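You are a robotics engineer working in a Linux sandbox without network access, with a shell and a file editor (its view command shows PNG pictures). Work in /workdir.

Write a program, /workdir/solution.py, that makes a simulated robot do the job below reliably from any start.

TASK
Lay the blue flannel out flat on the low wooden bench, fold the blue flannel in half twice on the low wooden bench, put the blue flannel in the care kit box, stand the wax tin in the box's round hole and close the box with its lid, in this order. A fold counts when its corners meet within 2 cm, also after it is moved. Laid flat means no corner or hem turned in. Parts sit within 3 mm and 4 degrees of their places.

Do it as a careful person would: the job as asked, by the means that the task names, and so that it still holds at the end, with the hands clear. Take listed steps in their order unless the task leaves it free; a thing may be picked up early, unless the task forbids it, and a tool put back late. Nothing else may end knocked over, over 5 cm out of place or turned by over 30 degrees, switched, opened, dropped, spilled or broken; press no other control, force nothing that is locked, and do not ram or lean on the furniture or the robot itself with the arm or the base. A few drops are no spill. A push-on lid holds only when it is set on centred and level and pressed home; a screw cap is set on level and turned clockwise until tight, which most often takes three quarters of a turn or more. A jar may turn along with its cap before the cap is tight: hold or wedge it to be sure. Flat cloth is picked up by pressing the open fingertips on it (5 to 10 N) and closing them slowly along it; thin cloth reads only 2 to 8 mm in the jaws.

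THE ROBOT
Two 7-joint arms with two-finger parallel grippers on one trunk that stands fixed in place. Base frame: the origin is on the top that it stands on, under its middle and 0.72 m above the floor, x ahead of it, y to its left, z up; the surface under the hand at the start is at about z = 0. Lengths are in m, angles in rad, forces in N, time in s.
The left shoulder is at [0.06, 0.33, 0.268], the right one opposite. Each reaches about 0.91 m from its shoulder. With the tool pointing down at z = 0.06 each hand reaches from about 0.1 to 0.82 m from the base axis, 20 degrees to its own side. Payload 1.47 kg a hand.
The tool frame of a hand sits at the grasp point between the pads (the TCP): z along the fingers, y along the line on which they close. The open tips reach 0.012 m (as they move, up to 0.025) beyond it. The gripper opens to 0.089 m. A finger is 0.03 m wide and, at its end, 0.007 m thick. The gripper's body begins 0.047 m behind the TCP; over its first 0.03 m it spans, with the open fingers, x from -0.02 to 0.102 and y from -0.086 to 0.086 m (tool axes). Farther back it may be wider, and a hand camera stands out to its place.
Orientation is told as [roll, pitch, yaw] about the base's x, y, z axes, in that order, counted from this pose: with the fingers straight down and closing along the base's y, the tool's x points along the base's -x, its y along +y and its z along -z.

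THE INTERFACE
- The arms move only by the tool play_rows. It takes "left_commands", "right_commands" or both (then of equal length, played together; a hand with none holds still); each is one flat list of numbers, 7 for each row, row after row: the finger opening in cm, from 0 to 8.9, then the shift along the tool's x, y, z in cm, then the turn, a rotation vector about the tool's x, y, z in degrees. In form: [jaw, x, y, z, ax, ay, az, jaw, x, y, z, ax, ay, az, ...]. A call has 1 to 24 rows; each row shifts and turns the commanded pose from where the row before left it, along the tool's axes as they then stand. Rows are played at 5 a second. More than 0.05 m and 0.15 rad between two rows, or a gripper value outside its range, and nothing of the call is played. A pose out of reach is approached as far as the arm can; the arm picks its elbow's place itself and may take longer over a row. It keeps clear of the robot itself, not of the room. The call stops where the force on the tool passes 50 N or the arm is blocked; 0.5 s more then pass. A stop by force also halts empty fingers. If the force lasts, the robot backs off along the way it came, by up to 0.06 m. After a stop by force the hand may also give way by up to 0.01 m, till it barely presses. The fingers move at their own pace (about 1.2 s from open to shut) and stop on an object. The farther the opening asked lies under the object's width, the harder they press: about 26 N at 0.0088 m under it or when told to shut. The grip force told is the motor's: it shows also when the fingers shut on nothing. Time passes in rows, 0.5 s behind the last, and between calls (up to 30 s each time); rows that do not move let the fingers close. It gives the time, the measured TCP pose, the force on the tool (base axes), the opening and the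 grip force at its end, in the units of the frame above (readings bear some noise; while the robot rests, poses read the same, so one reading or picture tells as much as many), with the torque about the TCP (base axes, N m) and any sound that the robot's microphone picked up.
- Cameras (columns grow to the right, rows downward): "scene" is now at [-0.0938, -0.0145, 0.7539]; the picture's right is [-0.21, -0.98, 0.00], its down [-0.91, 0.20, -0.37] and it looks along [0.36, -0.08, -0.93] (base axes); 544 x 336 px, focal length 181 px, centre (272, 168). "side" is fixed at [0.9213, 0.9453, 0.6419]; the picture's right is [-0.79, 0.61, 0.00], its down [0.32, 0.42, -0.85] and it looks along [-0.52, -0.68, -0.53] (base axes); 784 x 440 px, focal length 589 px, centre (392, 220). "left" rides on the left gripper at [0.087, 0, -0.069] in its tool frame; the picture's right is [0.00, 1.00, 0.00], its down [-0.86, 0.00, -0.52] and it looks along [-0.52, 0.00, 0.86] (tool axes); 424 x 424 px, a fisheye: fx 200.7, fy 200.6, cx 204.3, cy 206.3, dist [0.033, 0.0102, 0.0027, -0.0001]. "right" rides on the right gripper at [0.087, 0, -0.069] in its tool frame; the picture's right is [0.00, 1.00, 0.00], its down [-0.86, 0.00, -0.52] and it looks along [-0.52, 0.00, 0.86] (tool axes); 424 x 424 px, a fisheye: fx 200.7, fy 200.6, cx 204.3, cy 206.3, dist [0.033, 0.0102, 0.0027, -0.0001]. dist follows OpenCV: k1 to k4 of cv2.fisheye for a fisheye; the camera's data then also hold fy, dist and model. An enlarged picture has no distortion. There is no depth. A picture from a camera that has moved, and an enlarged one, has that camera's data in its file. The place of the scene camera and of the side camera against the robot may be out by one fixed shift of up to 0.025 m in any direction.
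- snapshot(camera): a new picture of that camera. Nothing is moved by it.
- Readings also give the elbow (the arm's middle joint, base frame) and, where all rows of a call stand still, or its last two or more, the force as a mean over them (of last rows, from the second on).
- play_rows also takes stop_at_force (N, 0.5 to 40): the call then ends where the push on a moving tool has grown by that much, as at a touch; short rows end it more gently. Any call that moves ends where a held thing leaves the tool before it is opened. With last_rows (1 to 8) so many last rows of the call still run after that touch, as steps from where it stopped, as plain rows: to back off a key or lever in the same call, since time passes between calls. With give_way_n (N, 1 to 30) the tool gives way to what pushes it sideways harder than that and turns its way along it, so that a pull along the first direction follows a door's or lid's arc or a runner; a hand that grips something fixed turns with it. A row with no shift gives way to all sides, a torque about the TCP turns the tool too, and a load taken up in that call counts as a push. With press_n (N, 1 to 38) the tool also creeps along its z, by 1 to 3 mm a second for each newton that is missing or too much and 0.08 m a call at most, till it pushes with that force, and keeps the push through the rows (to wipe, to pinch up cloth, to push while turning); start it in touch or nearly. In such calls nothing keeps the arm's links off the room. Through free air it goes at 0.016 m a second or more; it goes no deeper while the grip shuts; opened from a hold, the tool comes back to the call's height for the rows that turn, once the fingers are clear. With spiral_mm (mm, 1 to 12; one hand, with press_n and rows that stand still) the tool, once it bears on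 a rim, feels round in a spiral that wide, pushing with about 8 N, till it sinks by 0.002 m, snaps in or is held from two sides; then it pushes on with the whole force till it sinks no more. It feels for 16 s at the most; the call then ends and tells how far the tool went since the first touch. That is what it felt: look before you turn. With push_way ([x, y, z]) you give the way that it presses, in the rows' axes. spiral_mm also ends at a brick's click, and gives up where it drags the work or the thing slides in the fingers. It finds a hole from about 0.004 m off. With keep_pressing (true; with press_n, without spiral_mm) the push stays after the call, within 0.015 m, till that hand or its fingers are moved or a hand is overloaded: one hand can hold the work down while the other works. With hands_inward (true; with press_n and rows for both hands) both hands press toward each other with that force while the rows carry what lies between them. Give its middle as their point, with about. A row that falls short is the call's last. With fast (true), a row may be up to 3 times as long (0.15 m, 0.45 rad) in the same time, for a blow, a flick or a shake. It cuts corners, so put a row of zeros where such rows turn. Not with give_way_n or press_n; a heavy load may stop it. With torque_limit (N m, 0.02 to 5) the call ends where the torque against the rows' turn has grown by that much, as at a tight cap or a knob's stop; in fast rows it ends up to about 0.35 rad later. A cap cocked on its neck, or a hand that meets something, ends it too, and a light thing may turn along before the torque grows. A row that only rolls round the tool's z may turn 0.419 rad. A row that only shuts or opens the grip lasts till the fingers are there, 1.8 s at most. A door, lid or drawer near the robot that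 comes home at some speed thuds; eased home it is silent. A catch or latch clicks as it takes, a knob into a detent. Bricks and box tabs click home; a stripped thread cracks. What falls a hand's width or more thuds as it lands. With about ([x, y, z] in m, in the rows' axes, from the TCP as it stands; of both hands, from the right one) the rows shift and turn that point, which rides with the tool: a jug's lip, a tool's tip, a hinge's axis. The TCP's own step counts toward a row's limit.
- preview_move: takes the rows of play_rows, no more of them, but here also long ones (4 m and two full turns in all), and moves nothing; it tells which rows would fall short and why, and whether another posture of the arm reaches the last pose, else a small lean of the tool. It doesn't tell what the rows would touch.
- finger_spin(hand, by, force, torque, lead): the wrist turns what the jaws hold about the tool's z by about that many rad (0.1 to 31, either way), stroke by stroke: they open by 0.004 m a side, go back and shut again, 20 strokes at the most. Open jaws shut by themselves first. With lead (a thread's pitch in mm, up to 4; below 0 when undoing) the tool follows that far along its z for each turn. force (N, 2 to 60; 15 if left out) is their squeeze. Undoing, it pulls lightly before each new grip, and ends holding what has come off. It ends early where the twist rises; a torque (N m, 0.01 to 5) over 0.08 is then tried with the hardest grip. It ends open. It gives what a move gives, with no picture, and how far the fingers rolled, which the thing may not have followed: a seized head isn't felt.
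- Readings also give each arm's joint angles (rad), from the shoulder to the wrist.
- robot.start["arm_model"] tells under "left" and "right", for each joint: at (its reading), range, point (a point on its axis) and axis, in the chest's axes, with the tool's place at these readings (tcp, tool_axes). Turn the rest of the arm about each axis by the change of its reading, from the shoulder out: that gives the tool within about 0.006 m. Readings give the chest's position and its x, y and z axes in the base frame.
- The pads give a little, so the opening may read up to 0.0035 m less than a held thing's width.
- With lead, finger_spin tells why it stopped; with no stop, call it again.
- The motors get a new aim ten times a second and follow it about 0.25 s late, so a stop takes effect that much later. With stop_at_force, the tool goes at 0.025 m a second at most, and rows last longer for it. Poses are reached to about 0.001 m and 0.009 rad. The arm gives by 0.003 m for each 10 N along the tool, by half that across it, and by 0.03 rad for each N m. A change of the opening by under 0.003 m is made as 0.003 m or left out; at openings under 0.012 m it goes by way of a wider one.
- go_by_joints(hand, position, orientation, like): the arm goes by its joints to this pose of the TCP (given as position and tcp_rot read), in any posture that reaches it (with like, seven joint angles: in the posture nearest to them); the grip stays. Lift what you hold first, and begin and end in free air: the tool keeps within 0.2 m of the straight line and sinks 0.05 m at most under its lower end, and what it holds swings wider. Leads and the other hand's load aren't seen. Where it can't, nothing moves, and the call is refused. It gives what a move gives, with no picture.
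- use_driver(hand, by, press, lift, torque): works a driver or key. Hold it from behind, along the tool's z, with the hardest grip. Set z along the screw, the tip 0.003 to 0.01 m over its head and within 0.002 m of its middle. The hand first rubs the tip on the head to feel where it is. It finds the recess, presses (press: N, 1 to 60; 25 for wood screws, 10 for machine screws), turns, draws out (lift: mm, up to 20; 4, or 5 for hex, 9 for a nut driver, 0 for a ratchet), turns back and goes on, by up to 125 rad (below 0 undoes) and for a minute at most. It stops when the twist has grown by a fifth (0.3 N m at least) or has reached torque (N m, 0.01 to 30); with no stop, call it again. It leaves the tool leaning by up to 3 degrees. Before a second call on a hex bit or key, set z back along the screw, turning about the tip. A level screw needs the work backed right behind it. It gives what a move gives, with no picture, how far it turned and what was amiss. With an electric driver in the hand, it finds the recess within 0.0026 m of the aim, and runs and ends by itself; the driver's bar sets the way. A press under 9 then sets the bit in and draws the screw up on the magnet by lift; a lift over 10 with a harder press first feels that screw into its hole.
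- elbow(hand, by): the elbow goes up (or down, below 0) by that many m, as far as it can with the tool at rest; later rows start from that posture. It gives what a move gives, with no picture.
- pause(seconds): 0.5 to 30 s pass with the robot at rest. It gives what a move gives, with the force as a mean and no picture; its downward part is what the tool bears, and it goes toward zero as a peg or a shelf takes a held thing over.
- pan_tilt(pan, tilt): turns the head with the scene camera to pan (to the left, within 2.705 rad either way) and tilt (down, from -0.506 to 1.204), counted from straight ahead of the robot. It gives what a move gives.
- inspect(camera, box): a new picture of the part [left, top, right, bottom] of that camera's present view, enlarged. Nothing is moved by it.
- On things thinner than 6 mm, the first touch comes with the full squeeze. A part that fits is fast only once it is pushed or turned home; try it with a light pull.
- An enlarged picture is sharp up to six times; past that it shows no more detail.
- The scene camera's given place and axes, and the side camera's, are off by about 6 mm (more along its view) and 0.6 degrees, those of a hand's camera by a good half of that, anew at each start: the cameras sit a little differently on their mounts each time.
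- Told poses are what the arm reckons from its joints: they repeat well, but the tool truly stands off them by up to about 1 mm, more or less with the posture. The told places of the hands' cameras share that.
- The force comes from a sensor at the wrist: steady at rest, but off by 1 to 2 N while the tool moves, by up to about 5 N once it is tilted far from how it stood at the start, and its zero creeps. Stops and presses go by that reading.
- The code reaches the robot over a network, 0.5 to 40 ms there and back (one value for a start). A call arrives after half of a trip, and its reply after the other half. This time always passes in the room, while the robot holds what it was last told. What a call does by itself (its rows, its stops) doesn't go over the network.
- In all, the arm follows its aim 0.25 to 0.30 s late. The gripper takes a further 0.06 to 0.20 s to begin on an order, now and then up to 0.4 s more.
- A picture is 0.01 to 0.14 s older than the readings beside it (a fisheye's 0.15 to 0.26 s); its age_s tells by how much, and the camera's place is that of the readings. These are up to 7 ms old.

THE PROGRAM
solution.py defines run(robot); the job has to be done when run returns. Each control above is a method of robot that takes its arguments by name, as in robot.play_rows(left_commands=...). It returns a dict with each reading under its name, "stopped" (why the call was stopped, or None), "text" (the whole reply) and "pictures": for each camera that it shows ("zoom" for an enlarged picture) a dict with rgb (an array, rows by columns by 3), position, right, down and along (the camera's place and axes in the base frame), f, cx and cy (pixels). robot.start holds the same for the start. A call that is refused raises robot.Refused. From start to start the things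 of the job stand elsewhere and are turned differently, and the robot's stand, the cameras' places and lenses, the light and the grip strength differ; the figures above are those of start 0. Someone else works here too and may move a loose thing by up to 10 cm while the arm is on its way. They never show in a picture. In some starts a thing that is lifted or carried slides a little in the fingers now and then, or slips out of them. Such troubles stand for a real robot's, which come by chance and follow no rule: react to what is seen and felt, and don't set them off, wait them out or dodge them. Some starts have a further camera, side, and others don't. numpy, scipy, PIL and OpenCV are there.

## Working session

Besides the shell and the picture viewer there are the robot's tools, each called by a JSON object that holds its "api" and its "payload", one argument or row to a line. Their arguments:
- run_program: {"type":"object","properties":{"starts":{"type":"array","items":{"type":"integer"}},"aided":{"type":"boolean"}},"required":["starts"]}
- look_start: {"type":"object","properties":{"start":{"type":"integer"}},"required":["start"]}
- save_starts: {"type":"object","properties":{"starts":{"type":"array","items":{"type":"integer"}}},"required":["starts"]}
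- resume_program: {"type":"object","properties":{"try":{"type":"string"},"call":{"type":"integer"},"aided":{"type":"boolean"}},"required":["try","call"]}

Start 0 reads:
clock: 0.0
left_position: [0.4129, 0.471, 0.3018]
left_tcp_rot: [-0.002, -0.005, 0.0]
left_wrist_force: [0.1, 0.0, 0.0]
left_torque: [-0.01, 0.01, 0.01]
left_grip_width: 0.089
left_grasp_force: 0.1
left_joint angles: [-0.995, -0.398, 0.513, 2.166, 0.201, 1.326, 2.578]
left_elbow: [0.043, 0.256, 0.556]
right_position: [0.5074, -0.0123, 0.2744]
right_tcp_rot: [0.0, 0.0, 0.0]
right_wrist_force: [0.0, -0.1, -0.1]
right_torque: [0.02, 0.0, 0.0]
right_grip_width: 0.089
right_grasp_force: 0.0
right_joint angles: [0.288, 0.262, 0.382, 1.6, -0.099, 1.299, -2.457]
right_elbow: [0.1719, -0.276, 0.539]
chest position: [0.0002, 0.0001, 0.268]
chest axes: [[1.0, -0.0002, 0.0], [0.0002, 1.0, 0.0], [0.0, 0.0, 1.0]]
head pan, tilt: [-0.215, 1.194]
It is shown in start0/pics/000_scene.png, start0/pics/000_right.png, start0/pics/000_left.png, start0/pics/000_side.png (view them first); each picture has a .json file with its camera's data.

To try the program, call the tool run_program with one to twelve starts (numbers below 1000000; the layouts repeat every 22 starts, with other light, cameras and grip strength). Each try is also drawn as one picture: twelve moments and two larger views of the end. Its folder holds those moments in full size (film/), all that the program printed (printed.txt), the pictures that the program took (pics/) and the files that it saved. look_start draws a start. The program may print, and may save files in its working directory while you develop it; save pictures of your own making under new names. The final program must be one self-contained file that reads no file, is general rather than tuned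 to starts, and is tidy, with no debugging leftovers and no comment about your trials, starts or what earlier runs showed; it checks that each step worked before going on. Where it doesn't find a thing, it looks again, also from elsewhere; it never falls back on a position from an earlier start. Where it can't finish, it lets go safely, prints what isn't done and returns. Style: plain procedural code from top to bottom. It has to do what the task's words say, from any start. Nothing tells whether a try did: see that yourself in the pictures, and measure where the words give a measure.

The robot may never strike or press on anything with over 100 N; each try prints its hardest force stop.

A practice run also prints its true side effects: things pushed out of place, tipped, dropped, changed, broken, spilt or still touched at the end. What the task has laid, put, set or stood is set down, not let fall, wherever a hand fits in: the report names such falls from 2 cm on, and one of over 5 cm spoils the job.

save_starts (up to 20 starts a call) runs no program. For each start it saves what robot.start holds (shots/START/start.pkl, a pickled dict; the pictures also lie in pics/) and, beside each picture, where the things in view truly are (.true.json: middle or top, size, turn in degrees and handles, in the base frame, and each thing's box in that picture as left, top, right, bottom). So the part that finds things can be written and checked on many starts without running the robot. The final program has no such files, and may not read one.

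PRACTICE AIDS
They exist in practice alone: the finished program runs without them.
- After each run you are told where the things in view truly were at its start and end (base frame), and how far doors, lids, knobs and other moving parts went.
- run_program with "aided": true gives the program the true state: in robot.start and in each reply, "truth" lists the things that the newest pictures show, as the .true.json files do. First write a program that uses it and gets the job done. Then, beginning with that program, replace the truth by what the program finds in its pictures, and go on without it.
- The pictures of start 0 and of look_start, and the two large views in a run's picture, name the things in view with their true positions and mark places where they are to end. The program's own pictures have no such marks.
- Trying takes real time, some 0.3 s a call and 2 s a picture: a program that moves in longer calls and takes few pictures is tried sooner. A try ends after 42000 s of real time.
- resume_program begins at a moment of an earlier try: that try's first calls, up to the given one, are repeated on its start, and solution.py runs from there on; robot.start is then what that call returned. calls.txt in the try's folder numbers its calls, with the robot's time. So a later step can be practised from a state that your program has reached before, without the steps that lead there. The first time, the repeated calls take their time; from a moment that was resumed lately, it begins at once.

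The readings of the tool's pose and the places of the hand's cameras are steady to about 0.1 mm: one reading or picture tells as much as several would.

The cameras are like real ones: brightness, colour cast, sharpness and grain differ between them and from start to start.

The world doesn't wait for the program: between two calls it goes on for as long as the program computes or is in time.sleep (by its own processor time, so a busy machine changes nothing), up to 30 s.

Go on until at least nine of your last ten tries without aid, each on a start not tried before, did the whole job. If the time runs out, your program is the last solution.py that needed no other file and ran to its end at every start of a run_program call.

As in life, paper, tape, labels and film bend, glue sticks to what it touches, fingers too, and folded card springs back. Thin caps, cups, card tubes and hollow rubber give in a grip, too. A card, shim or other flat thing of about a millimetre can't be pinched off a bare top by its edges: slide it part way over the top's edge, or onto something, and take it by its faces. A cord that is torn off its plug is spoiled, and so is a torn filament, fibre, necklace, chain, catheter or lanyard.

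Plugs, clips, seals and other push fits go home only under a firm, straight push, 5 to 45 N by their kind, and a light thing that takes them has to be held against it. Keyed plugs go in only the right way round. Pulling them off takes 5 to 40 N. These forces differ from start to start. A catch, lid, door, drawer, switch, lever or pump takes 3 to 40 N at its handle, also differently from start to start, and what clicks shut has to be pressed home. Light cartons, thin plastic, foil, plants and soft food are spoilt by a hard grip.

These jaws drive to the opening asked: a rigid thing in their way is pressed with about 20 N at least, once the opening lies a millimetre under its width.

```bash
cd /workdir; ls -laR . | head -60; nproc; free -g; python3 -c "import cv2, numpy, scipy; print(cv2.__version__, numpy.__version__, scipy.__version__)"; pip list 2>/dev/null
```

```text
.:
total 16
drwxr-xr-x  4 agent agent 4096 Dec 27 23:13 .
drwxr-xr-x 22 root  root  4096 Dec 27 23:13 ..
drwxr-xr-x  2 agent agent 4096 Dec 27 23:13 pics
drwxr-xr-x  3 agent agent 4096 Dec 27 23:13 start0

./pics:
total 8
drwxr-xr-x 2 agent agent 4096 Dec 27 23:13 .
drwxr-xr-x 4 agent agent 4096 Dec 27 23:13 ..

./start0:
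total 12
drwxr-xr-x 3 agent agent 4096 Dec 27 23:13 .
drwxr-xr-x 4 agent agent 4096 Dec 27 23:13 ..
drwxr-xr-x 2 agent agent 4096 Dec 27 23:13 pics

./start0/pics:
total 1284
drwxr-xr-x 2 agent agent   4096 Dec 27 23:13 .
drwxr-xr-x 3 agent agent   4096 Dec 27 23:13 ..
-rw-r--r-- 1 agent agent    271 Jan  1  1970 000_left.json
-rw-r--r-- 1 agent agent 286103 Jan  1  1970 000_left.png
-rw-r--r-- 1 agent agent    270 Jan  1  1970 000_right.json
-rw-r--r-- 1 agent agent 272293 Jan  1  1970 000_right.png
-rw-r--r-- 1 agent agent    199 Jan  1  1970 000_scene.json
-rw-r--r-- 1 agent agent 288212 Jan  1  1970 000_scene.png
-rw-r--r-- 1 agent agent    197 Jan  1  1970 000_side.json
-rw-r--r-- 1 agent agent 437985 Jan  1  1970 000_side.png
2
               total        used        free      shared  buff/cache   available
Mem:               3           0           3           0           0           3
Swap:              0           0           0
4.12.0 2.3.5 1.16.1
```

View /workdir/start0/pics/000_scene.png

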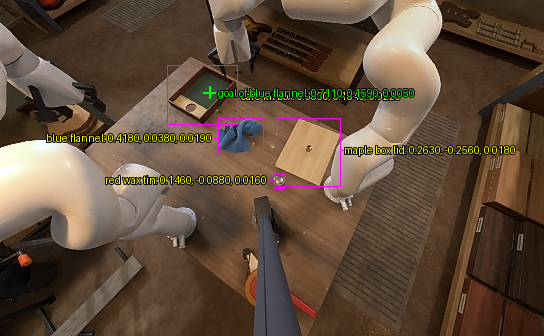

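View /workdir/start0/pics/000_right.png

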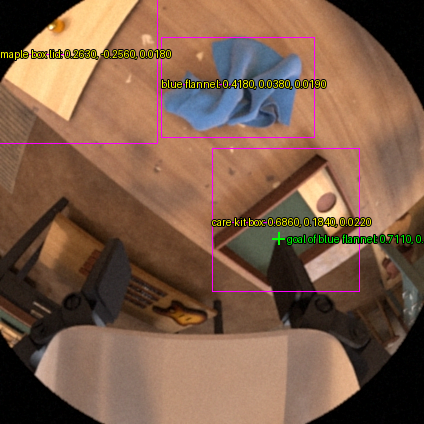

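View /workdir/start0/pics/000_left.png

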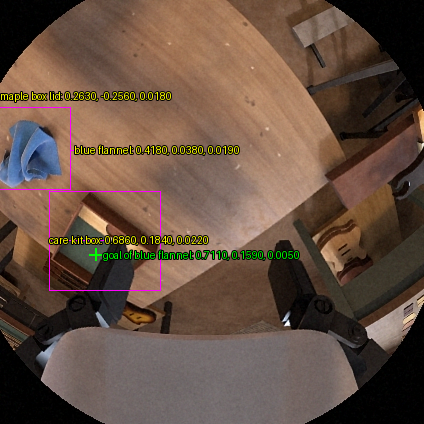

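View /workdir/start0/pics/000_side.png

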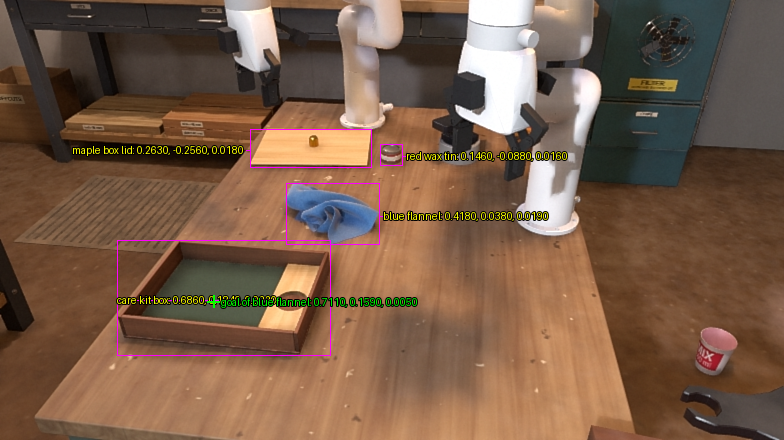

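{"api": "save_starts", "payload": {
  "starts": [0,1,2,3,4,5,6,7,8,9,10,11,12,13,14,15,16,17,18,19]
}}

```text
shots/0: start.pkl, pics/000_scene.true.json, pics/000_right.true.json, pics/000_left.true.json, pics/000_side.true.json
shots/1: start.pkl, pics/000_scene.true.json, pics/000_right.true.json, pics/000_left.true.json, pics/000_side.true.json
shots/2: start.pkl, pics/000_scene.true.json, pics/000_right.true.json, pics/000_left.true.json, pics/000_side.true.json
shots/3: start.pkl, pics/000_scene.true.json, pics/000_right.true.json, pics/000_left.true.json, pics/000_side.true.json
shots/4: start.pkl, pics/000_scene.true.json, pics/000_right.true.json, pics/000_left.true.json, pics/000_side.true.json
shots/5: start.pkl, pics/000_scene.true.json, pics/000_right.true.json, pics/000_left.true.json, pics/000_side.true.json
shots/6: start.pkl, pics/000_scene.true.json, pics/000_right.true.json, pics/000_left.true.json, pics/000_side.true.json
shots/7: start.pkl, pics/000_scene.true.json, pics/000_right.true.json, pics/000_left.true.json, pics/000_side.true.json
shots/8: start.pkl, pics/000_scene.true.json, pics/000_right.true.json, pics/000_left.true.json, pics/000_side.true.json
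shots/9: start.pkl, pics/000_scene.true.json, pics/000_right.true.json, pics/000_left.true.json, pics/000_side.true.json
shots/10: start.pkl, pics/000_scene.true.json, pics/000_right.true.json, pics/000_left.true.json, pics/000_side.true.json
shots/11: start.pkl, pics/000_scene.true.json, pics/000_right.true.json, pics/000_left.true.json, pics/000_side.true.json
shots/12: start.pkl, pics/000_scene.true.json, pics/000_right.true.json, pics/000_left.true.json, pics/000_side.true.json
shots/13: start.pkl, pics/000_scene.true.json, pics/000_right.true.json, pics/000_left.true.json, pics/000_side.true.json
shots/14: start.pkl, pics/000_scene.true.json, pics/000_right.true.json, pics/000_left.true.json, pics/000_side.true.json
shots/15: start.pkl, pics/000_scene.true.json, pics/000_right.true.json, pics/000_left.true.json, pics/000_side.true.json
shots/16: start.pkl, pics/000_scene.true.json, pics/000_right.true.json, pics/000_left.true.json, pics/000_side.true.json
shots/17: start.pkl, pics/000_scene.true.json, pics/000_right.true.json, pics/000_left.true.json, pics/000_side.true.json
shots/18: start.pkl, pics/000_scene.true.json, pics/000_right.true.json, pics/000_left.true.json, pics/000_side.true.json
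shots/19: start.pkl, pics/000_scene.true.json, pics/000_right.true.json, pics/000_left.true.json, pics/000_side.true.json
```

```bash
cd /workdir; cat start0/pics/*.json
```

```text
{"position": [0.3258, 0.4705, 0.3719], "right": [-0.0017, 1.0, -0.0007], "down": [0.8538, 0.0018, 0.5207], "along": [0.5207, 0.0003, -0.8538], "f": 200.7, "cx": 204.3, "cy": 206.3, "fy": 200.6, "dist": [0.033, 0.0102, 0.0027, -0.0001], "model": "fisheye", "age_s": 0.229}{"position": [0.4205, -0.0112, 0.3448], "right": [-0.0017, 1.0, 0.0001], "down": [0.8563, 0.0014, 0.5164], "along": [0.5164, 0.001, -0.8563], "f": 200.7, "cx": 204.3, "cy": 206.3, "fy": 200.6, "dist": [0.033, 0.0102, 0.0027, -0.0001], "model": "fisheye", "age_s": 0.208}{"position": [-0.0938, -0.0145, 0.7539], "right": [-0.214, -0.9768, 0.0], "down": [-0.908, 0.1989, -0.3687], "along": [0.3601, -0.0789, -0.9296], "f": 181.1, "cx": 272.0, "cy": 168.0, "age_s": 0.081}{"position": [0.9213, 0.9453, 0.6419], "right": [-0.7935, 0.6085, 0.0], "down": [0.3196, 0.4167, -0.851], "along": [-0.5179, -0.6753, -0.5251], "f": 589.2, "cx": 392.0, "cy": 220.0, "age_s": 0.086}
```

{"api": "save_starts", "payload": {
  "starts": [20,21,22,23,24,25]
}}

```text
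shots/20: start.pkl, pics/000_scene.true.json, pics/000_right.true.json, pics/000_left.true.json, pics/000_side.true.json
shots/21: start.pkl, pics/000_scene.true.json, pics/000_right.true.json, pics/000_left.true.json, pics/000_side.true.json
shots/22: start.pkl, pics/000_scene.true.json, pics/000_right.true.json, pics/000_left.true.json, pics/000_side.true.json
shots/23: start.pkl, pics/000_scene.true.json, pics/000_right.true.json, pics/000_left.true.json, pics/000_side.true.json
shots/24: start.pkl, pics/000_scene.true.json, pics/000_right.true.json, pics/000_left.true.json, pics/000_side.true.json
shots/25: start.pkl, pics/000_scene.true.json, pics/000_right.true.json, pics/000_left.true.json, pics/000_side.true.json
```

```bash
cd /workdir; ls shots/0 shots/0/pics; cat shots/0/pics/000_scene.true.json; echo; cat shots/0/pics/000_side.true.json; python3 -c "
import pickle
s=pickle.load(open('shots/0/start.pkl','rb'))
for k,v in s.items():
    if k=='pictures':
        for c,p in v.items(): print(c,{a:(b.shape if a=='rgb' else b) for a,b in p.items()})
    else: print(k,repr(v))
"
```

```text
shots/0:
pics
start.pkl

shots/0/pics:
000_left.json
000_left.png
000_left.true.json
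000_right.json
000_right.png
000_right.true.json
000_scene.json
000_scene.png
000_scene.true.json
000_side.json
000_side.png
000_side.true.json
{"time_s": 0.0, "things": [{"name": "blue flannel", "centre": [0.418, 0.038, 0.019], "corners": [[0.345, 0.133, 0.028], [0.415, -0.074, 0.008], [0.443, -0.068, 0.024], [0.465, 0.14, 0.003]], "top_z": 0.056, "own_corners": [[0.378, -0.034, 0.003], [0.475, 0.015, 0.002], [0.465, 0.14, 0.003], [0.331, 0.003, 0.003]], "lies_open": 0.28, "box": [218, 118, 263, 153]}, {"name": "low wooden bench", "top": [0.297, 0.099, 0.0], "size": [1.18, 0.78], "yaw": 45.0}, {"name": "care kit box inside", "top": [0.711, 0.159, 0.005], "size": [0.2, 0.2], "yaw": 45.0}, {"name": "red wax tin", "centre": [0.146, -0.088, 0.016], "size": [0.052, 0.052, 0.032], "yaw": 47.0, "tilt": 0, "foot_top_z": [0.0, 0.032], "box": [273, 174, 285, 188]}, {"name": "maple box lid", "centre": [0.263, -0.256, 0.018], "size": [0.212, 0.282, 0.036], "yaw": 51.0, "tilt": 0, "foot_top_z": [0.0, 0.036], "box": [275, 118, 340, 186]}, {"name": "care kit box", "centre": [0.686, 0.184, 0.022], "size": [0.212, 0.282, 0.044], "yaw": 45.0, "tilt": 0, "foot_top_z": [0.0, 0.044], "box": [167, 65, 237, 124]}]}
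{"time_s": 0.0, "things": [{"name": "blue flannel", "centre": [0.418, 0.038, 0.019], "corners": [[0.345, 0.133, 0.028], [0.415, -0.074, 0.008], [0.443, -0.068, 0.024], [0.465, 0.14, 0.003]], "top_z": 0.056, "own_corners": [[0.378, -0.034, 0.003], [0.475, 0.015, 0.002], [0.465, 0.14, 0.003], [0.331, 0.003, 0.003]], "lies_open": 0.28, "box": [286, 183, 379, 244]}, {"name": "low wooden bench", "top": [0.297, 0.099, 0.0], "size": [1.18, 0.78], "yaw": 45.0}, {"name": "care kit box inside", "top": [0.711, 0.159, 0.005], "size": [0.2, 0.2], "yaw": 45.0}, {"name": "red wax tin", "centre": [0.146, -0.088, 0.016], "size": [0.052, 0.052, 0.032], "yaw": 47.0, "tilt": 0, "foot_top_z": [0.0, 0.032], "box": [380, 144, 402, 165]}, {"name": "maple box lid", "centre": [0.263, -0.256, 0.018], "size": [0.212, 0.282, 0.036], "yaw": 51.0, "tilt": 0, "foot_top_z": [0.0, 0.036], "box": [250, 129, 371, 167]}, {"name": "care kit box", "centre": [0.686, 0.184, 0.022], "size": [0.212, 0.282, 0.044], "yaw": 45.0, "tilt": 0, "foot_top_z": [0.0, 0.044], "box": [117, 240, 330, 355]}]}stopped None
text 'clock: 0.0\nleft_position: [0.4129, 0.471, 0.3018]\nleft_tcp_rot: [-0.002, -0.005, 0.0]\nleft_wrist_force: [0.1, 0.0, 0.0]\nleft_torque: [-0.01, 0.01, 0.01]\nleft_grip_width: 0.089\nleft_grasp_force: 0.1\nleft_joint angles: [-0.995, -0.398, 0.513, 2.166, 0.201, 1.326, 2.578]\nleft_elbow: [0.043, 0.256, 0.556]\nright_position: [0.5074, -0.0123, 0.2744]\nright_tcp_rot: [0.0, 0.0, 0.0]\nright_wrist_force: [0.0, -0.1, -0.1]\nright_torque: [0.02, 0.0, 0.0]\nright_grip_width: 0.089\nright_grasp_force: 0.0\nright_joint angles: [0.288, 0.262, 0.382, 1.6, -0.099, 1.299, -2.457]\nright_elbow: [0.1719, -0.276, 0.539]\nchest position: [0.0002, 0.0001, 0.268]\nchest axes: [[1.0, -0.0002, 0.0], [0.0002, 1.0, 0.0], [0.0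, 0.0, 1.0]]\nhead pan, tilt: [-0.215, 1.194]'
clock 0.0
left_position [0.4129, 0.471, 0.3018]
left_tcp_rot [-0.002, -0.005, 0.0]
left_wrist_force [0.1, 0.0, 0.0]
left_torque [-0.01, 0.01, 0.01]
left_grip_width 0.089
left_grasp_force 0.1
left_joint angles [-0.995, -0.398, 0.513, 2.166, 0.201, 1.326, 2.578]
left_elbow [0.043, 0.256, 0.556]
right_position [0.5074, -0.0123, 0.2744]
right_tcp_rot [0.0, 0.0, 0.0]
right_wrist_force [0.0, -0.1, -0.1]
right_torque [0.02, 0.0, 0.0]
right_grip_width 0.089
right_grasp_force 0.0
right_joint angles [0.288, 0.262, 0.382, 1.6, -0.099, 1.299, -2.457]
right_elbow [0.1719, -0.276, 0.539]
chest position [0.0002, 0.0001, 0.268]
chest axes [[1.0, -0.0002, 0.0], [0.0002, 1.0, 0.0], [0.0, 0.0, 1.0]]
head pan, tilt [-0.215, 1.194]
scene {'position': array([-0.0938, -0.0145,  0.7539]), 'right': array([-0.214 , -0.9768,  0.    ]), 'down': array([-0.908 ,  0.1989, -0.3687]), 'along': array([ 0.3601, -0.0789, -0.9296]), 'f': 181.1, 'cx': 272.0, 'cy': 168.0, 'age_s': 0.081, 'rgb': (336, 544, 3)}
right {'position': array([ 0.4205, -0.0112,  0.3448]), 'right': array([-1.7e-03,  1.0e+00,  1.0e-04]), 'down': array([0.8563, 0.0014, 0.5164]), 'along': array([ 0.5164,  0.001 , -0.8563]), 'f': 200.7, 'cx': 204.3, 'cy': 206.3, 'fy': 200.6, 'dist': array([ 0.033 ,  0.0102,  0.0027, -0.0001]), 'model': 'fisheye', 'age_s': 0.208, 'rgb': (424, 424, 3)}
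left {'position': array([0.3258, 0.4705, 0.3719]), 'right': array([-1.7e-03,  1.0e+00, -7.0e-04]), 'down': array([0.8538, 0.0018, 0.5207]), 'along': array([ 5.207e-01,  3.000e-04, -8.538e-01]), 'f': 200.7, 'cx': 204.3, 'cy': 206.3, 'fy': 200.6, 'dist': array([ 0.033 ,  0.0102,  0.0027, -0.0001]), 'model': 'fisheye', 'age_s': 0.229, 'rgb': (424, 424, 3)}
side {'position': array([0.9213, 0.9453, 0.6419]), 'right': array([-0.7935,  0.6085,  0.    ]), 'down': array([ 0.3196,  0.4167, -0.851 ]), 'along': array([-0.5179, -0.6753, -0.5251]), 'f': 589.2, 'cx': 392.0, 'cy': 220.0, 'age_s': 0.086, 'rgb': (440, 784, 3)}
arm_model {'left': {'at': [-0.99536, -0.39776, 0.5133, 2.16613, 0.20054, 1.32732, 2.57803], 'range': [[-3.05433, 3.05433], [-2.02458, 2.05949], [-3.05433, 3.05433], [-0.05236, 3.15905], [-3.05433, 3.05433], [-1.65806, 3.10669], [-3.05433, 3.05433]], 'point': [[0.06, 0.33, 0.0], [0.06, 0.33, 0.0], [-0.0018, 0.2348, 0.2702], [0.0428, 0.2561, 0.2879], [0.3474, 0.4306, 0.2803], [0.3474, 0.4306, 0.2803], [0.4121, 0.4712, 0.1836]], 'axis': [[0.0, 0.0, -1.0], [-0.8389, 0.5442, 0.0], [0.2108, 0.325, -0.9219], [-0.4845, 0.8539, 0.1902], [-0.8212, -0.5188, 0.2376], [-0.5348, 0.845, -0.0033], [-0.0049, 0.0009, 1.0]], 'slides': [False, False, False, False, False, False, False], 'tcp': [0.4128, 0.4711, 0.0338], 'tool_axes': [[-1.0, -0.0008, -0.0049], [-0.0008, 1.0, -0.0009], [0.0049, -0.0009, -1.0]]}, 'right': {'at': [0.28815, 0.2611, 0.3824, 1.60029, -0.10001, 1.29922, -2.45655], 'range': [[-3.05433, 3.05433], [-2.02458, 2.05949], [-3.05433, 3.05433], [-0.05236, 3.15905], [-3.05433, 3.05433], [-1.65806, 3.10669], [-3.05433, 3.05433]], 'point': [[0.06, -0.33, 0.0], [0.06, -0.33, 0.0], [0.1325, -0.3085, 0.2831], [0.1721, -0.2763, 0.2705], [0.4484, -0.0603, 0.253], [0.4484, -0.0603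, 0.253], [0.5072, -0.0122, 0.156]], 'axis': [[0.0, 0.0, 1.0], [-0.2842, 0.9588, 0.0], [0.2475, 0.0734, 0.9661], [-0.6093, 0.7871, 0.0964], [0.7457, 0.6101, -0.268], [-0.6332, 0.774, 0.0002], [0.0, 0.0002, -1.0]], 'slides': [False, False, False, False, False, False, False], 'tcp': [0.5072, -0.0121, 0.0062], 'tool_axes': [[-1.0, -0.0007, 0.0], [-0.0007, 1.0, 0.0002], [0.0, 0.0002, -1.0]]}}
```

```bash
cd /workdir; cat > tools_ov.py <<'E'
import json,pickle,glob,numpy as np
for i in range(26):
    s=pickle.load(open(f'shots/{i}/start.pkl','rb'))
    th={}
    for f in glob.glob(f'shots/{i}/pics/*.true.json'):
        for t in json.load(open(f))['things']: th[t['name']]=t
    print('---',i,list(s['pictures']),s['left_position'],s['right_position'],s['left_tcp_rot'],s['right_tcp_rot'],s['head pan, tilt'], s['pictures']['scene']['position'],s['pictures']['scene']['f'])
    for n,t in th.items():
        print('   ',n,{k:v for k,v in t.items() if k not in('name','box','corners','tilt','foot_top_z')})
E
python3 tools_ov.py
```

```text
--- 0 ['scene', 'right', 'left', 'side'] [0.4129, 0.471, 0.3018] [0.5074, -0.0123, 0.2744] [-0.002, -0.005, 0.0] [0.0, 0.0, 0.0] [-0.215, 1.194] [-0.0938 -0.0145  0.7539] 181.1
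    blue flannel {'centre': [0.418, 0.038, 0.019], 'top_z': 0.056, 'own_corners': [[0.378, -0.034, 0.003], [0.475, 0.015, 0.002], [0.465, 0.14, 0.003], [0.331, 0.003, 0.003]], 'lies_open': 0.28}
    low wooden bench {'top': [0.297, 0.099, 0.0], 'size': [1.18, 0.78], 'yaw': 45.0}
    care kit box inside {'top': [0.711, 0.159, 0.005], 'size': [0.2, 0.2], 'yaw': 45.0}
    red wax tin {'centre': [0.146, -0.088, 0.016], 'size': [0.052, 0.052, 0.032], 'yaw': 47.0}
    maple box lid {'centre': [0.263, -0.256, 0.018], 'size': [0.212, 0.282, 0.036], 'yaw': 51.0}
    care kit box {'centre': [0.686, 0.184, 0.022], 'size': [0.212, 0.282, 0.044], 'yaw': 45.0}
--- 1 ['scene', 'right', 'left', 'side'] [0.4034, 0.4977, 0.2985] [0.3866, 0.0614, 0.3513] [0.002, 0.0, 0.0] [0.0, 0.0, 0.0] [0.314, 1.206] [-0.0968  0.0206  0.753 ] 188.9
    blue flannel {'centre': [0.445, 0.057, 0.017], 'top_z': 0.06, 'own_corners': [[0.433, -0.042, 0.017], [0.512, 0.041, 0.001], [0.443, 0.183, 0.001], [0.349, 0.013, 0.002]], 'lies_open': 0.29}
    low wooden bench {'top': [0.297, 0.17, 0.0], 'size': [1.18, 0.78], 'yaw': 45.0}
    care kit box inside {'top': [0.711, 0.23, 0.005], 'size': [0.2, 0.2], 'yaw': 45.0}
    red wax tin {'centre': [0.124, -0.018, 0.016], 'size': [0.052, 0.052, 0.032], 'yaw': 48.0}
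    maple box lid {'centre': [0.24, -0.173, 0.018], 'size': [0.212, 0.282, 0.036], 'yaw': -57.0}
--- 2 ['scene', 'right', 'left', 'side'] [0.3541, 0.5074, 0.3269] [0.4598, 0.053, 0.2683] [0.0, 0.0, 0.0] [0.0, 0.0, 0.0] [0.248, 1.189] [-0.0937  0.0168  0.7542] 180.2
    blue flannel {'centre': [0.432, 0.044, 0.019], 'top_z': 0.064, 'own_corners': [[0.438, -0.043, 0.002], [0.503, 0.033, 0.002], [0.438, 0.136, 0.011], [0.352, -0.022, 0.003]], 'lies_open': 0.28}
    low wooden bench {'top': [0.297, 0.17, 0.0], 'size': [1.18, 0.78], 'yaw': 45.0}
    care kit box inside {'top': [0.711, 0.23, 0.005], 'size': [0.2, 0.2], 'yaw': 45.0}
    red wax tin {'centre': [0.129, -0.005, 0.016], 'size': [0.052, 0.052, 0.032], 'yaw': 31.0}
    maple box lid {'centre': [0.242, -0.192, 0.018], 'size': [0.212, 0.282, 0.036], 'yaw': -38.0}
    care kit box {'centre': [0.686, 0.254, 0.022], 'size': [0.212, 0.282, 0.044], 'yaw': 45.0}
--- 3 ['scene', 'right', 'left', 'side'] [0.3981, 0.5252, 0.3359] [0.3871, 0.0583, 0.2985] [0.0, 0.0, 0.0] [0.0, 0.0, 0.0] [0.431, 1.213] [-0.1003  0.0275  0.7525] 197.9
    blue flannel {'centre': [0.4, 0.069, 0.018], 'top_z': 0.058, 'own_corners': [[0.364, 0.0, 0.001], [0.463, 0.044, 0.002], [0.459, 0.157, 0.008], [0.289, 0.061, 0.003]], 'lies_open': 0.29}
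    low wooden bench {'top': [0.297, 0.17, 0.0], 'size': [1.18, 0.78], 'yaw': 45.0}
    care kit box inside {'top': [0.711, 0.23, 0.005], 'size': [0.2, 0.2], 'yaw': 45.0}
    red wax tin {'centre': [0.145, -0.007, 0.016], 'size': [0.052, 0.052, 0.032], 'yaw': 48.0}
    maple box lid {'centre': [0.27, -0.169, 0.018], 'size': [0.212, 0.282, 0.036], 'yaw': 124.0}
--- 4 ['scene', 'right', 'left', 'side'] [0.3598, 0.4622, 0.3524] [0.4629, 0.0045, 0.3501] [0.0, 0.0, 0.002] [0.0, 0.0, 0.0] [0.438, 1.199] [-0.0992  0.0286  0.7534] 192.3
    blue flannel {'centre': [0.422, 0.048, 0.018], 'top_z': 0.057, 'own_corners': [[0.391, -0.03, 0.001], [0.489, 0.018, 0.002], [0.463, 0.152, 0.001], [0.304, 0.021, 0.003]], 'lies_open': 0.3}
    low wooden bench {'top': [0.297, 0.17, 0.0], 'size': [1.18, 0.78], 'yaw': 45.0}
    care kit box inside {'top': [0.711, 0.23, 0.005], 'size': [0.2, 0.2], 'yaw': 45.0}
    red wax tin {'centre': [0.112, -0.02, 0.016], 'size': [0.052, 0.052, 0.032], 'yaw': 52.0}
    maple box lid {'centre': [0.215, -0.185, 0.018], 'size': [0.212, 0.282, 0.036], 'yaw': 138.0}
--- 5 ['scene', 'right', 'left', 'side'] [0.363, 0.5281, 0.3525] [0.4627, 0.0123, 0.3447] [0.0, 0.0, 0.002] [0.0, -0.002, 0.0] [-0.206, 1.199] [-0.0941 -0.0137  0.7535] 180.2
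    blue flannel {'centre': [0.444, -0.025, 0.018], 'top_z': 0.054, 'own_corners': [[0.41, -0.104, 0.007], [0.509, -0.055, 0.002], [0.454, 0.104, 0.001], [0.348, -0.061, 0.003]], 'lies_open': 0.28}
    low wooden bench {'top': [0.262, 0.134, 0.0], 'size': [1.18, 0.78], 'yaw': 45.0}
    care kit box inside {'top': [0.675, 0.194, 0.005], 'size': [0.2, 0.2], 'yaw': 45.0}
    red wax tin {'centre': [0.093, -0.043, 0.016], 'size': [0.052, 0.052, 0.032], 'yaw': 56.0}
    maple box lid {'centre': [0.226, -0.195, 0.018], 'size': [0.212, 0.282, 0.036], 'yaw': -42.0}
    care kit box {'centre': [0.651, 0.219, 0.022], 'size': [0.212, 0.282, 0.044], 'yaw': 45.0}
--- 6 ['scene', 'right', 'left', 'side'] [0.3816, 0.509, 0.3523] [0.4618, 0.0309, 0.3311] [0.0, 0.0, 0.0] [0.0, 0.0, 0.0] [-0.15, 1.197] [-0.0934 -0.01    0.7536] 193.0
    blue flannel {'centre': [0.403, 0.004, 0.016], 'top_z': 0.052, 'own_corners': [[0.372, -0.074, 0.001], [0.463, -0.011, 0.002], [0.434, 0.118, 0.001], [0.284, -0.06, 0.001]], 'lies_open': 0.35}
    low wooden bench {'top': [0.332, 0.134, 0.0], 'size': [1.18, 0.78], 'yaw': 45.0}
    care kit box inside {'top': [0.746, 0.194, 0.005], 'size': [0.2, 0.2], 'yaw': 45.0}
    red wax tin {'centre': [0.157, -0.056, 0.016], 'size': [0.052, 0.052, 0.032], 'yaw': 46.0}
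    maple box lid {'centre': [0.31, -0.206, 0.019], 'size': [0.212, 0.282, 0.036], 'yaw': 157.0}
--- 7 ['scene', 'right', 'left', 'side'] [0.3405, 0.478, 0.3529] [0.4625, 0.0177, 0.3136] [0.0, 0.0, 0.0] [0.0, 0.0, 0.0] [0.26, 1.203] [-0.0955  0.0173  0.7533] 185.2
    blue flannel {'centre': [0.428, 0.034, 0.019], 'top_z': 0.055, 'own_corners': [[0.406, -0.042, 0.001], [0.485, 0.033, 0.002], [0.453, 0.134, 0.003], [0.337, -0.018, 0.003]], 'lies_open': 0.28}
    low wooden bench {'top': [0.297, 0.17, 0.0], 'size': [1.18, 0.78], 'yaw': 45.0}
    care kit box inside {'top': [0.711, 0.23, 0.005], 'size': [0.2, 0.2], 'yaw': 45.0}
    red wax tin {'centre': [0.124, -0.022, 0.016], 'size': [0.052, 0.052, 0.032], 'yaw': 55.0}
    maple box lid {'centre': [0.24, -0.205, 0.018], 'size': [0.212, 0.282, 0.036], 'yaw': 54.0}
    care kit box {'centre': [0.686, 0.254, 0.022], 'size': [0.212, 0.282, 0.044], 'yaw': 45.0}
--- 8 ['scene', 'right', 'left', 'side'] [0.4358, 0.4699, 0.2664] [0.4572, 0.0717, 0.253] [-0.002, 0.0, 0.004] [0.0, 0.0, 0.0] [0.398, 1.208] [-0.0989  0.0257  0.7529] 193.4
    blue flannel {'centre': [0.428, 0.118, 0.017], 'top_z': 0.054, 'own_corners': [[0.395, 0.039, 0.005], [0.496, 0.082, 0.002], [0.485, 0.217, 0.001], [0.314, 0.088, 0.004]], 'lies_open': 0.33}
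    low wooden bench {'top': [0.297, 0.17, 0.0], 'size': [1.18, 0.78], 'yaw': 45.0}
    care kit box inside {'top': [0.711, 0.23, 0.005], 'size': [0.2, 0.2], 'yaw': 45.0}
    red wax tin {'centre': [0.125, -0.038, 0.016], 'size': [0.052, 0.052, 0.032], 'yaw': 53.0}
    maple box lid {'centre': [0.244, -0.195, 0.018], 'size': [0.212, 0.282, 0.036], 'yaw': -40.0}
    care kit box {'centre': [0.686, 0.254, 0.022], 'size': [0.212, 0.282, 0.044], 'yaw': 45.0}
--- 9 ['scene', 'right', 'left', 'side'] [0.3861, 0.4375, 0.2821] [0.387, 0.0589, 0.3269] [0.0, -0.002, 0.0] [0.0, 0.0, 0.0] [0.304, 1.197] [-0.0956  0.0202  0.7536] 184.7
    blue flannel {'centre': [0.452, 0.018, 0.017], 'top_z': 0.062, 'own_corners': [[0.446, -0.073, 0.01], [0.518, 0.008, 0.001], [0.46, 0.121, 0.001], [0.353, -0.056, 0.002]], 'lies_open': 0.3}
    low wooden bench {'top': [0.297, 0.17, 0.0], 'size': [1.18, 0.78], 'yaw': 45.0}
    care kit box inside {'top': [0.711, 0.23, 0.005], 'size': [0.2, 0.2], 'yaw': 45.0}
    red wax tin {'centre': [0.13, -0.007, 0.016], 'size': [0.052, 0.052, 0.032], 'yaw': 59.0}
    maple box lid {'centre': [0.264, -0.189, 0.018], 'size': [0.212, 0.282, 0.036], 'yaw': -18.0}
    care kit box {'centre': [0.686, 0.254, 0.022], 'size': [0.212, 0.282, 0.044], 'yaw': 45.0}
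--- 10 ['scene', 'right', 'left', 'side'] [0.4339, 0.4715, 0.2514] [0.4622, 0.0121, 0.2993] [0.0, 0.0, 0.0] [0.0, 0.0, 0.0] [-0.147, 1.19] [-0.0926 -0.0099  0.7541] 180.2
    blue flannel {'centre': [0.425, 0.058, 0.017], 'top_z': 0.053, 'own_corners': [[0.41, -0.025, 0.001], [0.492, 0.045, 0.002], [0.458, 0.158, 0.017], [0.316, -0.005, 0.004]], 'lies_open': 0.32}
    low wooden bench {'top': [0.297, 0.099, 0.0], 'size': [1.18, 0.78], 'yaw': 45.0}
    care kit box inside {'top': [0.711, 0.159, 0.005], 'size': [0.2, 0.2], 'yaw': 45.0}
    red wax tin {'centre': [0.132, -0.084, 0.016], 'size': [0.052, 0.052, 0.032], 'yaw': 35.0}
    maple box lid {'centre': [0.3, -0.265, 0.018], 'size': [0.212, 0.282, 0.036], 'yaw': 140.0}
    care kit box {'centre': [0.686, 0.184, 0.022], 'size': [0.212, 0.282, 0.044], 'yaw': 45.0}
--- 11 ['scene', 'right', 'left', 'side'] [0.3984, 0.4749, 0.2806] [0.4902, 0.0694, 0.2681] [-0.002, 0.0, 0.0] [0.0, -0.002, 0.0] [0.37, 1.206] [-0.098   0.0241  0.7531] 191.0
    blue flannel {'centre': [0.455, 0.08, 0.018], 'top_z': 0.055, 'own_corners': [[0.439, -0.001, 0.006], [0.512, 0.077, 0.001], [0.465, 0.193, 0.001], [0.364, 0.019, 0.004]], 'lies_open': 0.3}
    low wooden bench {'top': [0.297, 0.17, 0.0], 'size': [1.18, 0.78], 'yaw': 45.0}
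    care kit box inside {'top': [0.711, 0.23, 0.005], 'size': [0.2, 0.2], 'yaw': 45.0}
    red wax tin {'centre': [0.124, -0.026, 0.016], 'size': [0.052, 0.052, 0.032], 'yaw': 47.0}
    maple box lid {'centre': [0.26, -0.179, 0.018], 'size': [0.212, 0.282, 0.036], 'yaw': 114.0}
    care kit box {'centre': [0.686, 0.254, 0.022], 'size': [0.212, 0.282, 0.044], 'yaw': 45.0}
--- 12 ['scene', 'right', 'left', 'side'] [0.3379, 0.3154, 0.3517] [0.463, 0.0112, 0.3075] [0.002, 0.0, 0.0] [0.0, -0.002, 0.0] [-0.302, 1.201] [-0.096  -0.02    0.7534] 198.1
    blue flannel {'centre': [0.47, 0.024, 0.017], 'top_z': 0.051, 'own_corners': [[0.439, -0.069, 0.006], [0.533, -0.004, 0.002], [0.523, 0.118, 0.016], [0.35, -0.02, 0.002]], 'lies_open': 0.34}
    low wooden bench {'top': [0.332, 0.134, 0.0], 'size': [1.18, 0.78], 'yaw': 45.0}
    care kit box inside {'top': [0.746, 0.194, 0.005], 'size': [0.2, 0.2], 'yaw': 45.0}
    red wax tin {'centre': [0.159, -0.041, 0.016], 'size': [0.052, 0.052, 0.032], 'yaw': 52.0}
    maple box lid {'centre': [0.28, -0.231, 0.018], 'size': [0.212, 0.282, 0.036], 'yaw': -58.0}
    care kit box {'centre': [0.721, 0.219, 0.022], 'size': [0.212, 0.282, 0.044], 'yaw': 45.0}
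--- 13 ['scene', 'right', 'left', 'side'] [0.3824, 0.5145, 0.3116] [0.3888, 0.0466, 0.3022] [0.003, 0.003, 0.0] [0.0, 0.0, 0.0] [0.283, 1.206] [-0.0962  0.0185  0.753 ] 187.5
    blue flannel {'centre': [0.359, 0.099, 0.017], 'top_z': 0.055, 'own_corners': [[0.329, 0.005, 0.008], [0.42, 0.082, 0.002], [0.388, 0.195, 0.003], [0.251, 0.062, 0.002]], 'lies_open': 0.28}
    low wooden bench {'top': [0.297, 0.17, 0.0], 'size': [1.18, 0.78], 'yaw': 45.0}
    care kit box inside {'top': [0.711, 0.23, 0.005], 'size': [0.2, 0.2], 'yaw': 45.0}
    red wax tin {'centre': [0.126, -0.011, 0.016], 'size': [0.052, 0.052, 0.032], 'yaw': 74.0}
    maple box lid {'centre': [0.22, -0.223, 0.018], 'size': [0.212, 0.282, 0.036], 'yaw': 43.0}
--- 14 ['scene', 'right', 'left', 'side'] [0.4009, 0.4326, 0.3221] [0.3881, 0.0539, 0.3202] [0.002, 0.0, -0.002] [0.002, 0.0, 0.0] [0.295, 1.216] [-0.0974  0.019   0.7524] 192.2
    blue flannel {'centre': [0.415, 0.028, 0.018], 'top_z': 0.057, 'own_corners': [[0.378, -0.056, 0.002], [0.477, 0.006, 0.002], [0.456, 0.149, 0.001], [0.29, -0.001, 0.003]], 'lies_open': 0.34}
    low wooden bench {'top': [0.297, 0.17, 0.0], 'size': [1.18, 0.78], 'yaw': 45.0}
    care kit box inside {'top': [0.711, 0.23, 0.005], 'size': [0.2, 0.2], 'yaw': 45.0}
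    red wax tin {'centre': [0.133, -0.009, 0.016], 'size': [0.052, 0.052, 0.032], 'yaw': 32.0}
    maple box lid {'centre': [0.234, -0.159, 0.018], 'size': [0.212, 0.282, 0.036], 'yaw': 126.0}
    care kit box {'centre': [0.686, 0.254, 0.022], 'size': [0.212, 0.282, 0.044], 'yaw': 45.0}
--- 15 ['scene', 'right', 'left', 'side'] [0.3802, 0.5318, 0.3523] [0.3905, 0.0378, 0.3445] [-0.002, 0.0, 0.002] [0.0, 0.002, -0.006] [0.311, 1.197] [-0.0958  0.0207  0.7536] 184.8
    blue flannel {'centre': [0.386, 0.048, 0.017], 'top_z': 0.058, 'own_corners': [[0.338, -0.012, 0.004], [0.444, 0.015, 0.002], [0.451, 0.122, 0.014], [0.267, 0.028, 0.005]], 'lies_open': 0.29}
    low wooden bench {'top': [0.297, 0.17, 0.0], 'size': [1.18, 0.78], 'yaw': 45.0}
    care kit box inside {'top': [0.711, 0.23, 0.005], 'size': [0.2, 0.2], 'yaw': 45.0}
    red wax tin {'centre': [0.126, -0.04, 0.016], 'size': [0.052, 0.052, 0.032], 'yaw': 70.0}
    maple box lid {'centre': [0.284, -0.179, 0.018], 'size': [0.212, 0.282, 0.036], 'yaw': 112.0}
--- 16 ['scene', 'right', 'left', 'side'] [0.3644, 0.553, 0.3192] [0.384, 0.0765, 0.3067] [0.0, 0.0, 0.0] [0.0, 0.0, 0.0] [0.351, 1.187] [-0.0957  0.0235  0.7543] 182.8
    blue flannel {'centre': [0.466, 0.123, 0.018], 'top_z': 0.054, 'own_corners': [[0.442, 0.03, 0.017], [0.528, 0.11, 0.002], [0.445, 0.237, 0.001], [0.373, 0.084, 0.002]], 'lies_open': 0.25}
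    low wooden bench {'top': [0.297, 0.17, 0.0], 'size': [1.18, 0.78], 'yaw': 45.0}
    care kit box inside {'top': [0.711, 0.23, 0.005], 'size': [0.2, 0.2], 'yaw': 45.0}
    red wax tin {'centre': [0.122, -0.017, 0.016], 'size': [0.052, 0.052, 0.032], 'yaw': 72.0}
    maple box lid {'centre': [0.218, -0.18, 0.018], 'size': [0.212, 0.282, 0.036], 'yaw': 143.0}
--- 17 ['scene', 'right', 'left', 'side'] [0.3896, 0.4933, 0.3021] [0.39, 0.0335, 0.288] [0.0, 0.0, 0.0] [-0.002, 0.0, 0.0] [0.353, 1.185] [-0.0956  0.0237  0.7544] 182.3
    blue flannel {'centre': [0.455, 0.062, 0.017], 'top_z': 0.05, 'own_corners': [[0.452, -0.009, 0.001], [0.529, 0.059, 0.002], [0.454, 0.166, 0.004], [0.364, 0.005, 0.003]], 'lies_open': 0.3}
    low wooden bench {'top': [0.297, 0.17, 0.0], 'size': [1.18, 0.78], 'yaw': 45.0}
    care kit box inside {'top': [0.711, 0.23, 0.005], 'size': [0.2, 0.2], 'yaw': 45.0}
    red wax tin {'centre': [0.112, -0.021, 0.016], 'size': [0.052, 0.052, 0.032], 'yaw': 51.0}
    maple box lid {'centre': [0.25, -0.18, 0.018], 'size': [0.212, 0.282, 0.036], 'yaw': 116.0}
--- 18 ['scene', 'right', 'left', 'side'] [0.3829, 0.5137, 0.3031] [0.3862, 0.0632, 0.343] [-0.002, 0.0, 0.0] [0.002, 0.0, 0.0] [0.358, 1.199] [-0.0971  0.0236  0.7535] 187.8
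    blue flannel {'centre': [0.408, 0.036, 0.02], 'top_z': 0.064, 'own_corners': [[0.391, -0.051, 0.009], [0.468, 0.023, 0.003], [0.429, 0.147, 0.001], [0.32, -0.008, 0.003]], 'lies_open': 0.3}
    low wooden bench {'top': [0.297, 0.17, 0.0], 'size': [1.18, 0.78], 'yaw': 45.0}
    care kit box inside {'top': [0.711, 0.23, 0.005], 'size': [0.2, 0.2], 'yaw': 45.0}
    red wax tin {'centre': [0.12, -0.018, 0.016], 'size': [0.052, 0.052, 0.032], 'yaw': 53.0}
    maple box lid {'centre': [0.208, -0.213, 0.018], 'size': [0.212, 0.282, 0.036], 'yaw': -135.0}
--- 19 ['scene', 'right', 'left', 'side'] [0.3637, 0.3913, 0.3249] [0.4616, 0.0372, 0.3394] [0.0, 0.0, 0.0] [0.0, 0.0, -0.002] [0.274, 1.189] [-0.0942  0.0185  0.7542] 180.2
    blue flannel {'centre': [0.397, 0.089, 0.02], 'top_z': 0.062, 'own_corners': [[0.34, 0.014, 0.004], [0.447, 0.05, 0.002], [0.472, 0.181, 0.001], [0.303, 0.084, 0.003]], 'lies_open': 0.3}
    low wooden bench {'top': [0.297, 0.17, 0.0], 'size': [1.18, 0.78], 'yaw': 45.0}
    care kit box inside {'top': [0.711, 0.23, 0.005], 'size': [0.2, 0.2], 'yaw': 45.0}
    red wax tin {'centre': [0.146, -0.015, 0.016], 'size': [0.052, 0.052, 0.032], 'yaw': 47.0}
    maple box lid {'centre': [0.211, -0.225, 0.018], 'size': [0.212, 0.282, 0.036], 'yaw': 46.0}
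--- 20 ['scene', 'right', 'left', 'side'] [0.3803, 0.4374, 0.3207] [0.5504, -0.0051, 0.2485] [0.0, 0.0, 0.0] [0.0, 0.0, 0.0] [-0.22, 1.215] [-0.0961 -0.0143  0.7524] 190.2
    blue flannel {'centre': [0.401, -0.029, 0.021], 'top_z': 0.066, 'own_corners': [[0.386, -0.108, 0.004], [0.452, -0.028, 0.002], [0.402, 0.101, 0.001], [0.32, -0.087, 0.003]], 'lies_open': 0.32}
    low wooden bench {'top': [0.297, 0.099, 0.0], 'size': [1.18, 0.78], 'yaw': 45.0}
    care kit box inside {'top': [0.711, 0.159, 0.005], 'size': [0.2, 0.2], 'yaw': 45.0}
    red wax tin {'centre': [0.13, -0.08, 0.016], 'size': [0.052, 0.052, 0.032], 'yaw': 69.0}
    maple box lid {'centre': [0.244, -0.212, 0.018], 'size': [0.212, 0.282, 0.036], 'yaw': -50.0}
    care kit box {'centre': [0.686, 0.184, 0.022], 'size': [0.212, 0.282, 0.044], 'yaw': 45.0}
--- 21 ['scene', 'right', 'left', 'side'] [0.3897, 0.509, 0.296] [0.388, 0.05, 0.2856] [-0.001, 0.0, 0.002] [-0.002, 0.0, 0.0] [0.281, 1.201] [-0.0956  0.0187  0.7534] 185.0
    blue flannel {'centre': [0.394, 0.021, 0.018], 'top_z': 0.051, 'own_corners': [[0.355, -0.051, 0.008], [0.46, -0.01, 0.002], [0.412, 0.144, 0.001], [0.301, -0.01, 0.003]], 'lies_open': 0.28}
    low wooden bench {'top': [0.297, 0.17, 0.0], 'size': [1.18, 0.78], 'yaw': 45.0}
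    care kit box inside {'top': [0.711, 0.23, 0.005], 'size': [0.2, 0.2], 'yaw': 45.0}
    red wax tin {'centre': [0.124, -0.025, 0.016], 'size': [0.052, 0.052, 0.032], 'yaw': 36.0}
    maple box lid {'centre': [0.22, -0.213, 0.018], 'size': [0.212, 0.282, 0.036], 'yaw': -141.0}
--- 22 ['scene', 'right', 'left', 'side'] [0.3872, 0.3688, 0.3027] [0.4604, 0.0463, 0.2594] [-0.002, 0.0, 0.0] [0.0, 0.0, 0.0] [-0.258, 1.169] [-0.0922 -0.018   0.7555] 180.2
    blue flannel {'centre': [0.418, 0.038, 0.019], 'top_z': 0.056, 'own_corners': [[0.378, -0.034, 0.003], [0.475, 0.015, 0.002], [0.465, 0.14, 0.003], [0.331, 0.003, 0.003]], 'lies_open': 0.28}
    low wooden bench {'top': [0.297, 0.099, 0.0], 'size': [1.18, 0.78], 'yaw': 45.0}
    care kit box inside {'top': [0.711, 0.159, 0.005], 'size': [0.2, 0.2], 'yaw': 45.0}
    red wax tin {'centre': [0.146, -0.088, 0.016], 'size': [0.052, 0.052, 0.032], 'yaw': 47.0}
    maple box lid {'centre': [0.263, -0.256, 0.018], 'size': [0.212, 0.282, 0.036], 'yaw': 51.0}
    care kit box {'centre': [0.686, 0.184, 0.022], 'size': [0.212, 0.282, 0.044], 'yaw': 45.0}
--- 23 ['scene', 'right', 'left', 'side'] [0.4063, 0.5282, 0.2579] [0.3861, 0.0663, 0.3446] [0.0, 0.0, 0.0] [-0.002, 0.0, 0.0] [0.37, 1.206] [-0.098   0.0241  0.753 ] 191.4
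    blue flannel {'centre': [0.445, 0.057, 0.017], 'top_z': 0.06, 'own_corners': [[0.433, -0.042, 0.017], [0.512, 0.041, 0.001], [0.443, 0.183, 0.001], [0.349, 0.013, 0.002]], 'lies_open': 0.29}
    low wooden bench {'top': [0.297, 0.17, 0.0], 'size': [1.18, 0.78], 'yaw': 45.0}
    care kit box inside {'top': [0.711, 0.23, 0.005], 'size': [0.2, 0.2], 'yaw': 45.0}
    red wax tin {'centre': [0.124, -0.018, 0.016], 'size': [0.052, 0.052, 0.032], 'yaw': 48.0}
    maple box lid {'centre': [0.24, -0.173, 0.018], 'size': [0.212, 0.282, 0.036], 'yaw': -57.0}
    care kit box {'centre': [0.686, 0.254, 0.022], 'size': [0.212, 0.282, 0.044], 'yaw': 45.0}
--- 24 ['scene', 'right', 'left', 'side'] [0.4228, 0.4808, 0.264] [0.4619, 0.0366, 0.2587] [0.0, 0.002, -0.002] [0.0, -0.002, -0.002] [0.269, 1.21] [-0.0963  0.0175  0.7528] 188.5
    blue flannel {'centre': [0.432, 0.044, 0.019], 'top_z': 0.064, 'own_corners': [[0.438, -0.043, 0.002], [0.503, 0.033, 0.002], [0.438, 0.136, 0.011], [0.352, -0.022, 0.003]], 'lies_open': 0.28}
    low wooden bench {'top': [0.297, 0.17, 0.0], 'size': [1.18, 0.78], 'yaw': 45.0}
    care kit box inside {'top': [0.711, 0.23, 0.005], 'size': [0.2, 0.2], 'yaw': 45.0}
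    red wax tin {'centre': [0.129, -0.005, 0.016], 'size': [0.052, 0.052, 0.032], 'yaw': 31.0}
    maple box lid {'centre': [0.242, -0.192, 0.018], 'size': [0.212, 0.282, 0.036], 'yaw': -38.0}
    care kit box {'centre': [0.686, 0.254, 0.022], 'size': [0.212, 0.282, 0.044], 'yaw': 45.0}
--- 25 ['scene', 'right', 'left', 'side'] [0.3292, 0.4204, 0.3517] [0.387, 0.0612, 0.3029] [0.0, 0.002, 0.002] [0.0, 0.0, -0.002] [0.243, 1.216] [-0.0965  0.0157  0.7523] 190.1
    blue flannel {'centre': [0.4, 0.069, 0.018], 'top_z': 0.058, 'own_corners': [[0.364, 0.0, 0.001], [0.463, 0.044, 0.002], [0.459, 0.157, 0.008], [0.289, 0.061, 0.003]], 'lies_open': 0.29}
    low wooden bench {'top': [0.297, 0.17, 0.0], 'size': [1.18, 0.78], 'yaw': 45.0}
    care kit box inside {'top': [0.711, 0.23, 0.005], 'size': [0.2, 0.2], 'yaw': 45.0}
    red wax tin {'centre': [0.145, -0.007, 0.016], 'size': [0.052, 0.052, 0.032], 'yaw': 48.0}
    maple box lid {'centre': [0.27, -0.169, 0.018], 'size': [0.212, 0.282, 0.036], 'yaw': 124.0}
```

```bash
cd /workdir; mkdir -p v; cat > m.py <<'E'
import sys,cv2,numpy as np
def montage(ims,cols,out,scale=1):
    ims=[cv2.resize(i,None,fx=scale,fy=scale,interpolation=cv2.INTER_AREA if scale<1 else cv2.INTER_CUBIC) for i in ims]
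    h=max(i.shape[0] for i in ims);w=max(i.shape[1] for i in ims)
    rows=(len(ims)+cols-1)//cols
    M=np.zeros((rows*h,cols*w,3),np.uint8)
    for k,i in enumerate(ims):
        M[k//cols*h:k//cols*h+i.shape[0],k%cols*w:k%cols*w+i.shape[1]]=i
    cv2.imwrite(out,M)
if __name__=='__main__':
    out,cols,scale=sys.argv[1],int(sys.argv[2]),float(sys.argv[3])
    montage([cv2.imread(f) for f in sys.argv[4:]],cols,out,scale)
E
python3 - <<'E'
import cv2
from m import montage
montage([cv2.imread(f'shots/{i}/pics/000_side.png')[100:380,100:560] for i in range(12)],3,'v/a.png',1)
montage([cv2.imread(f'shots/{i}/pics/000_right.png')[0:260,60:400] for i in range(16)],4,'v/b.png',1.2)
E
```

```text
(no output)
```

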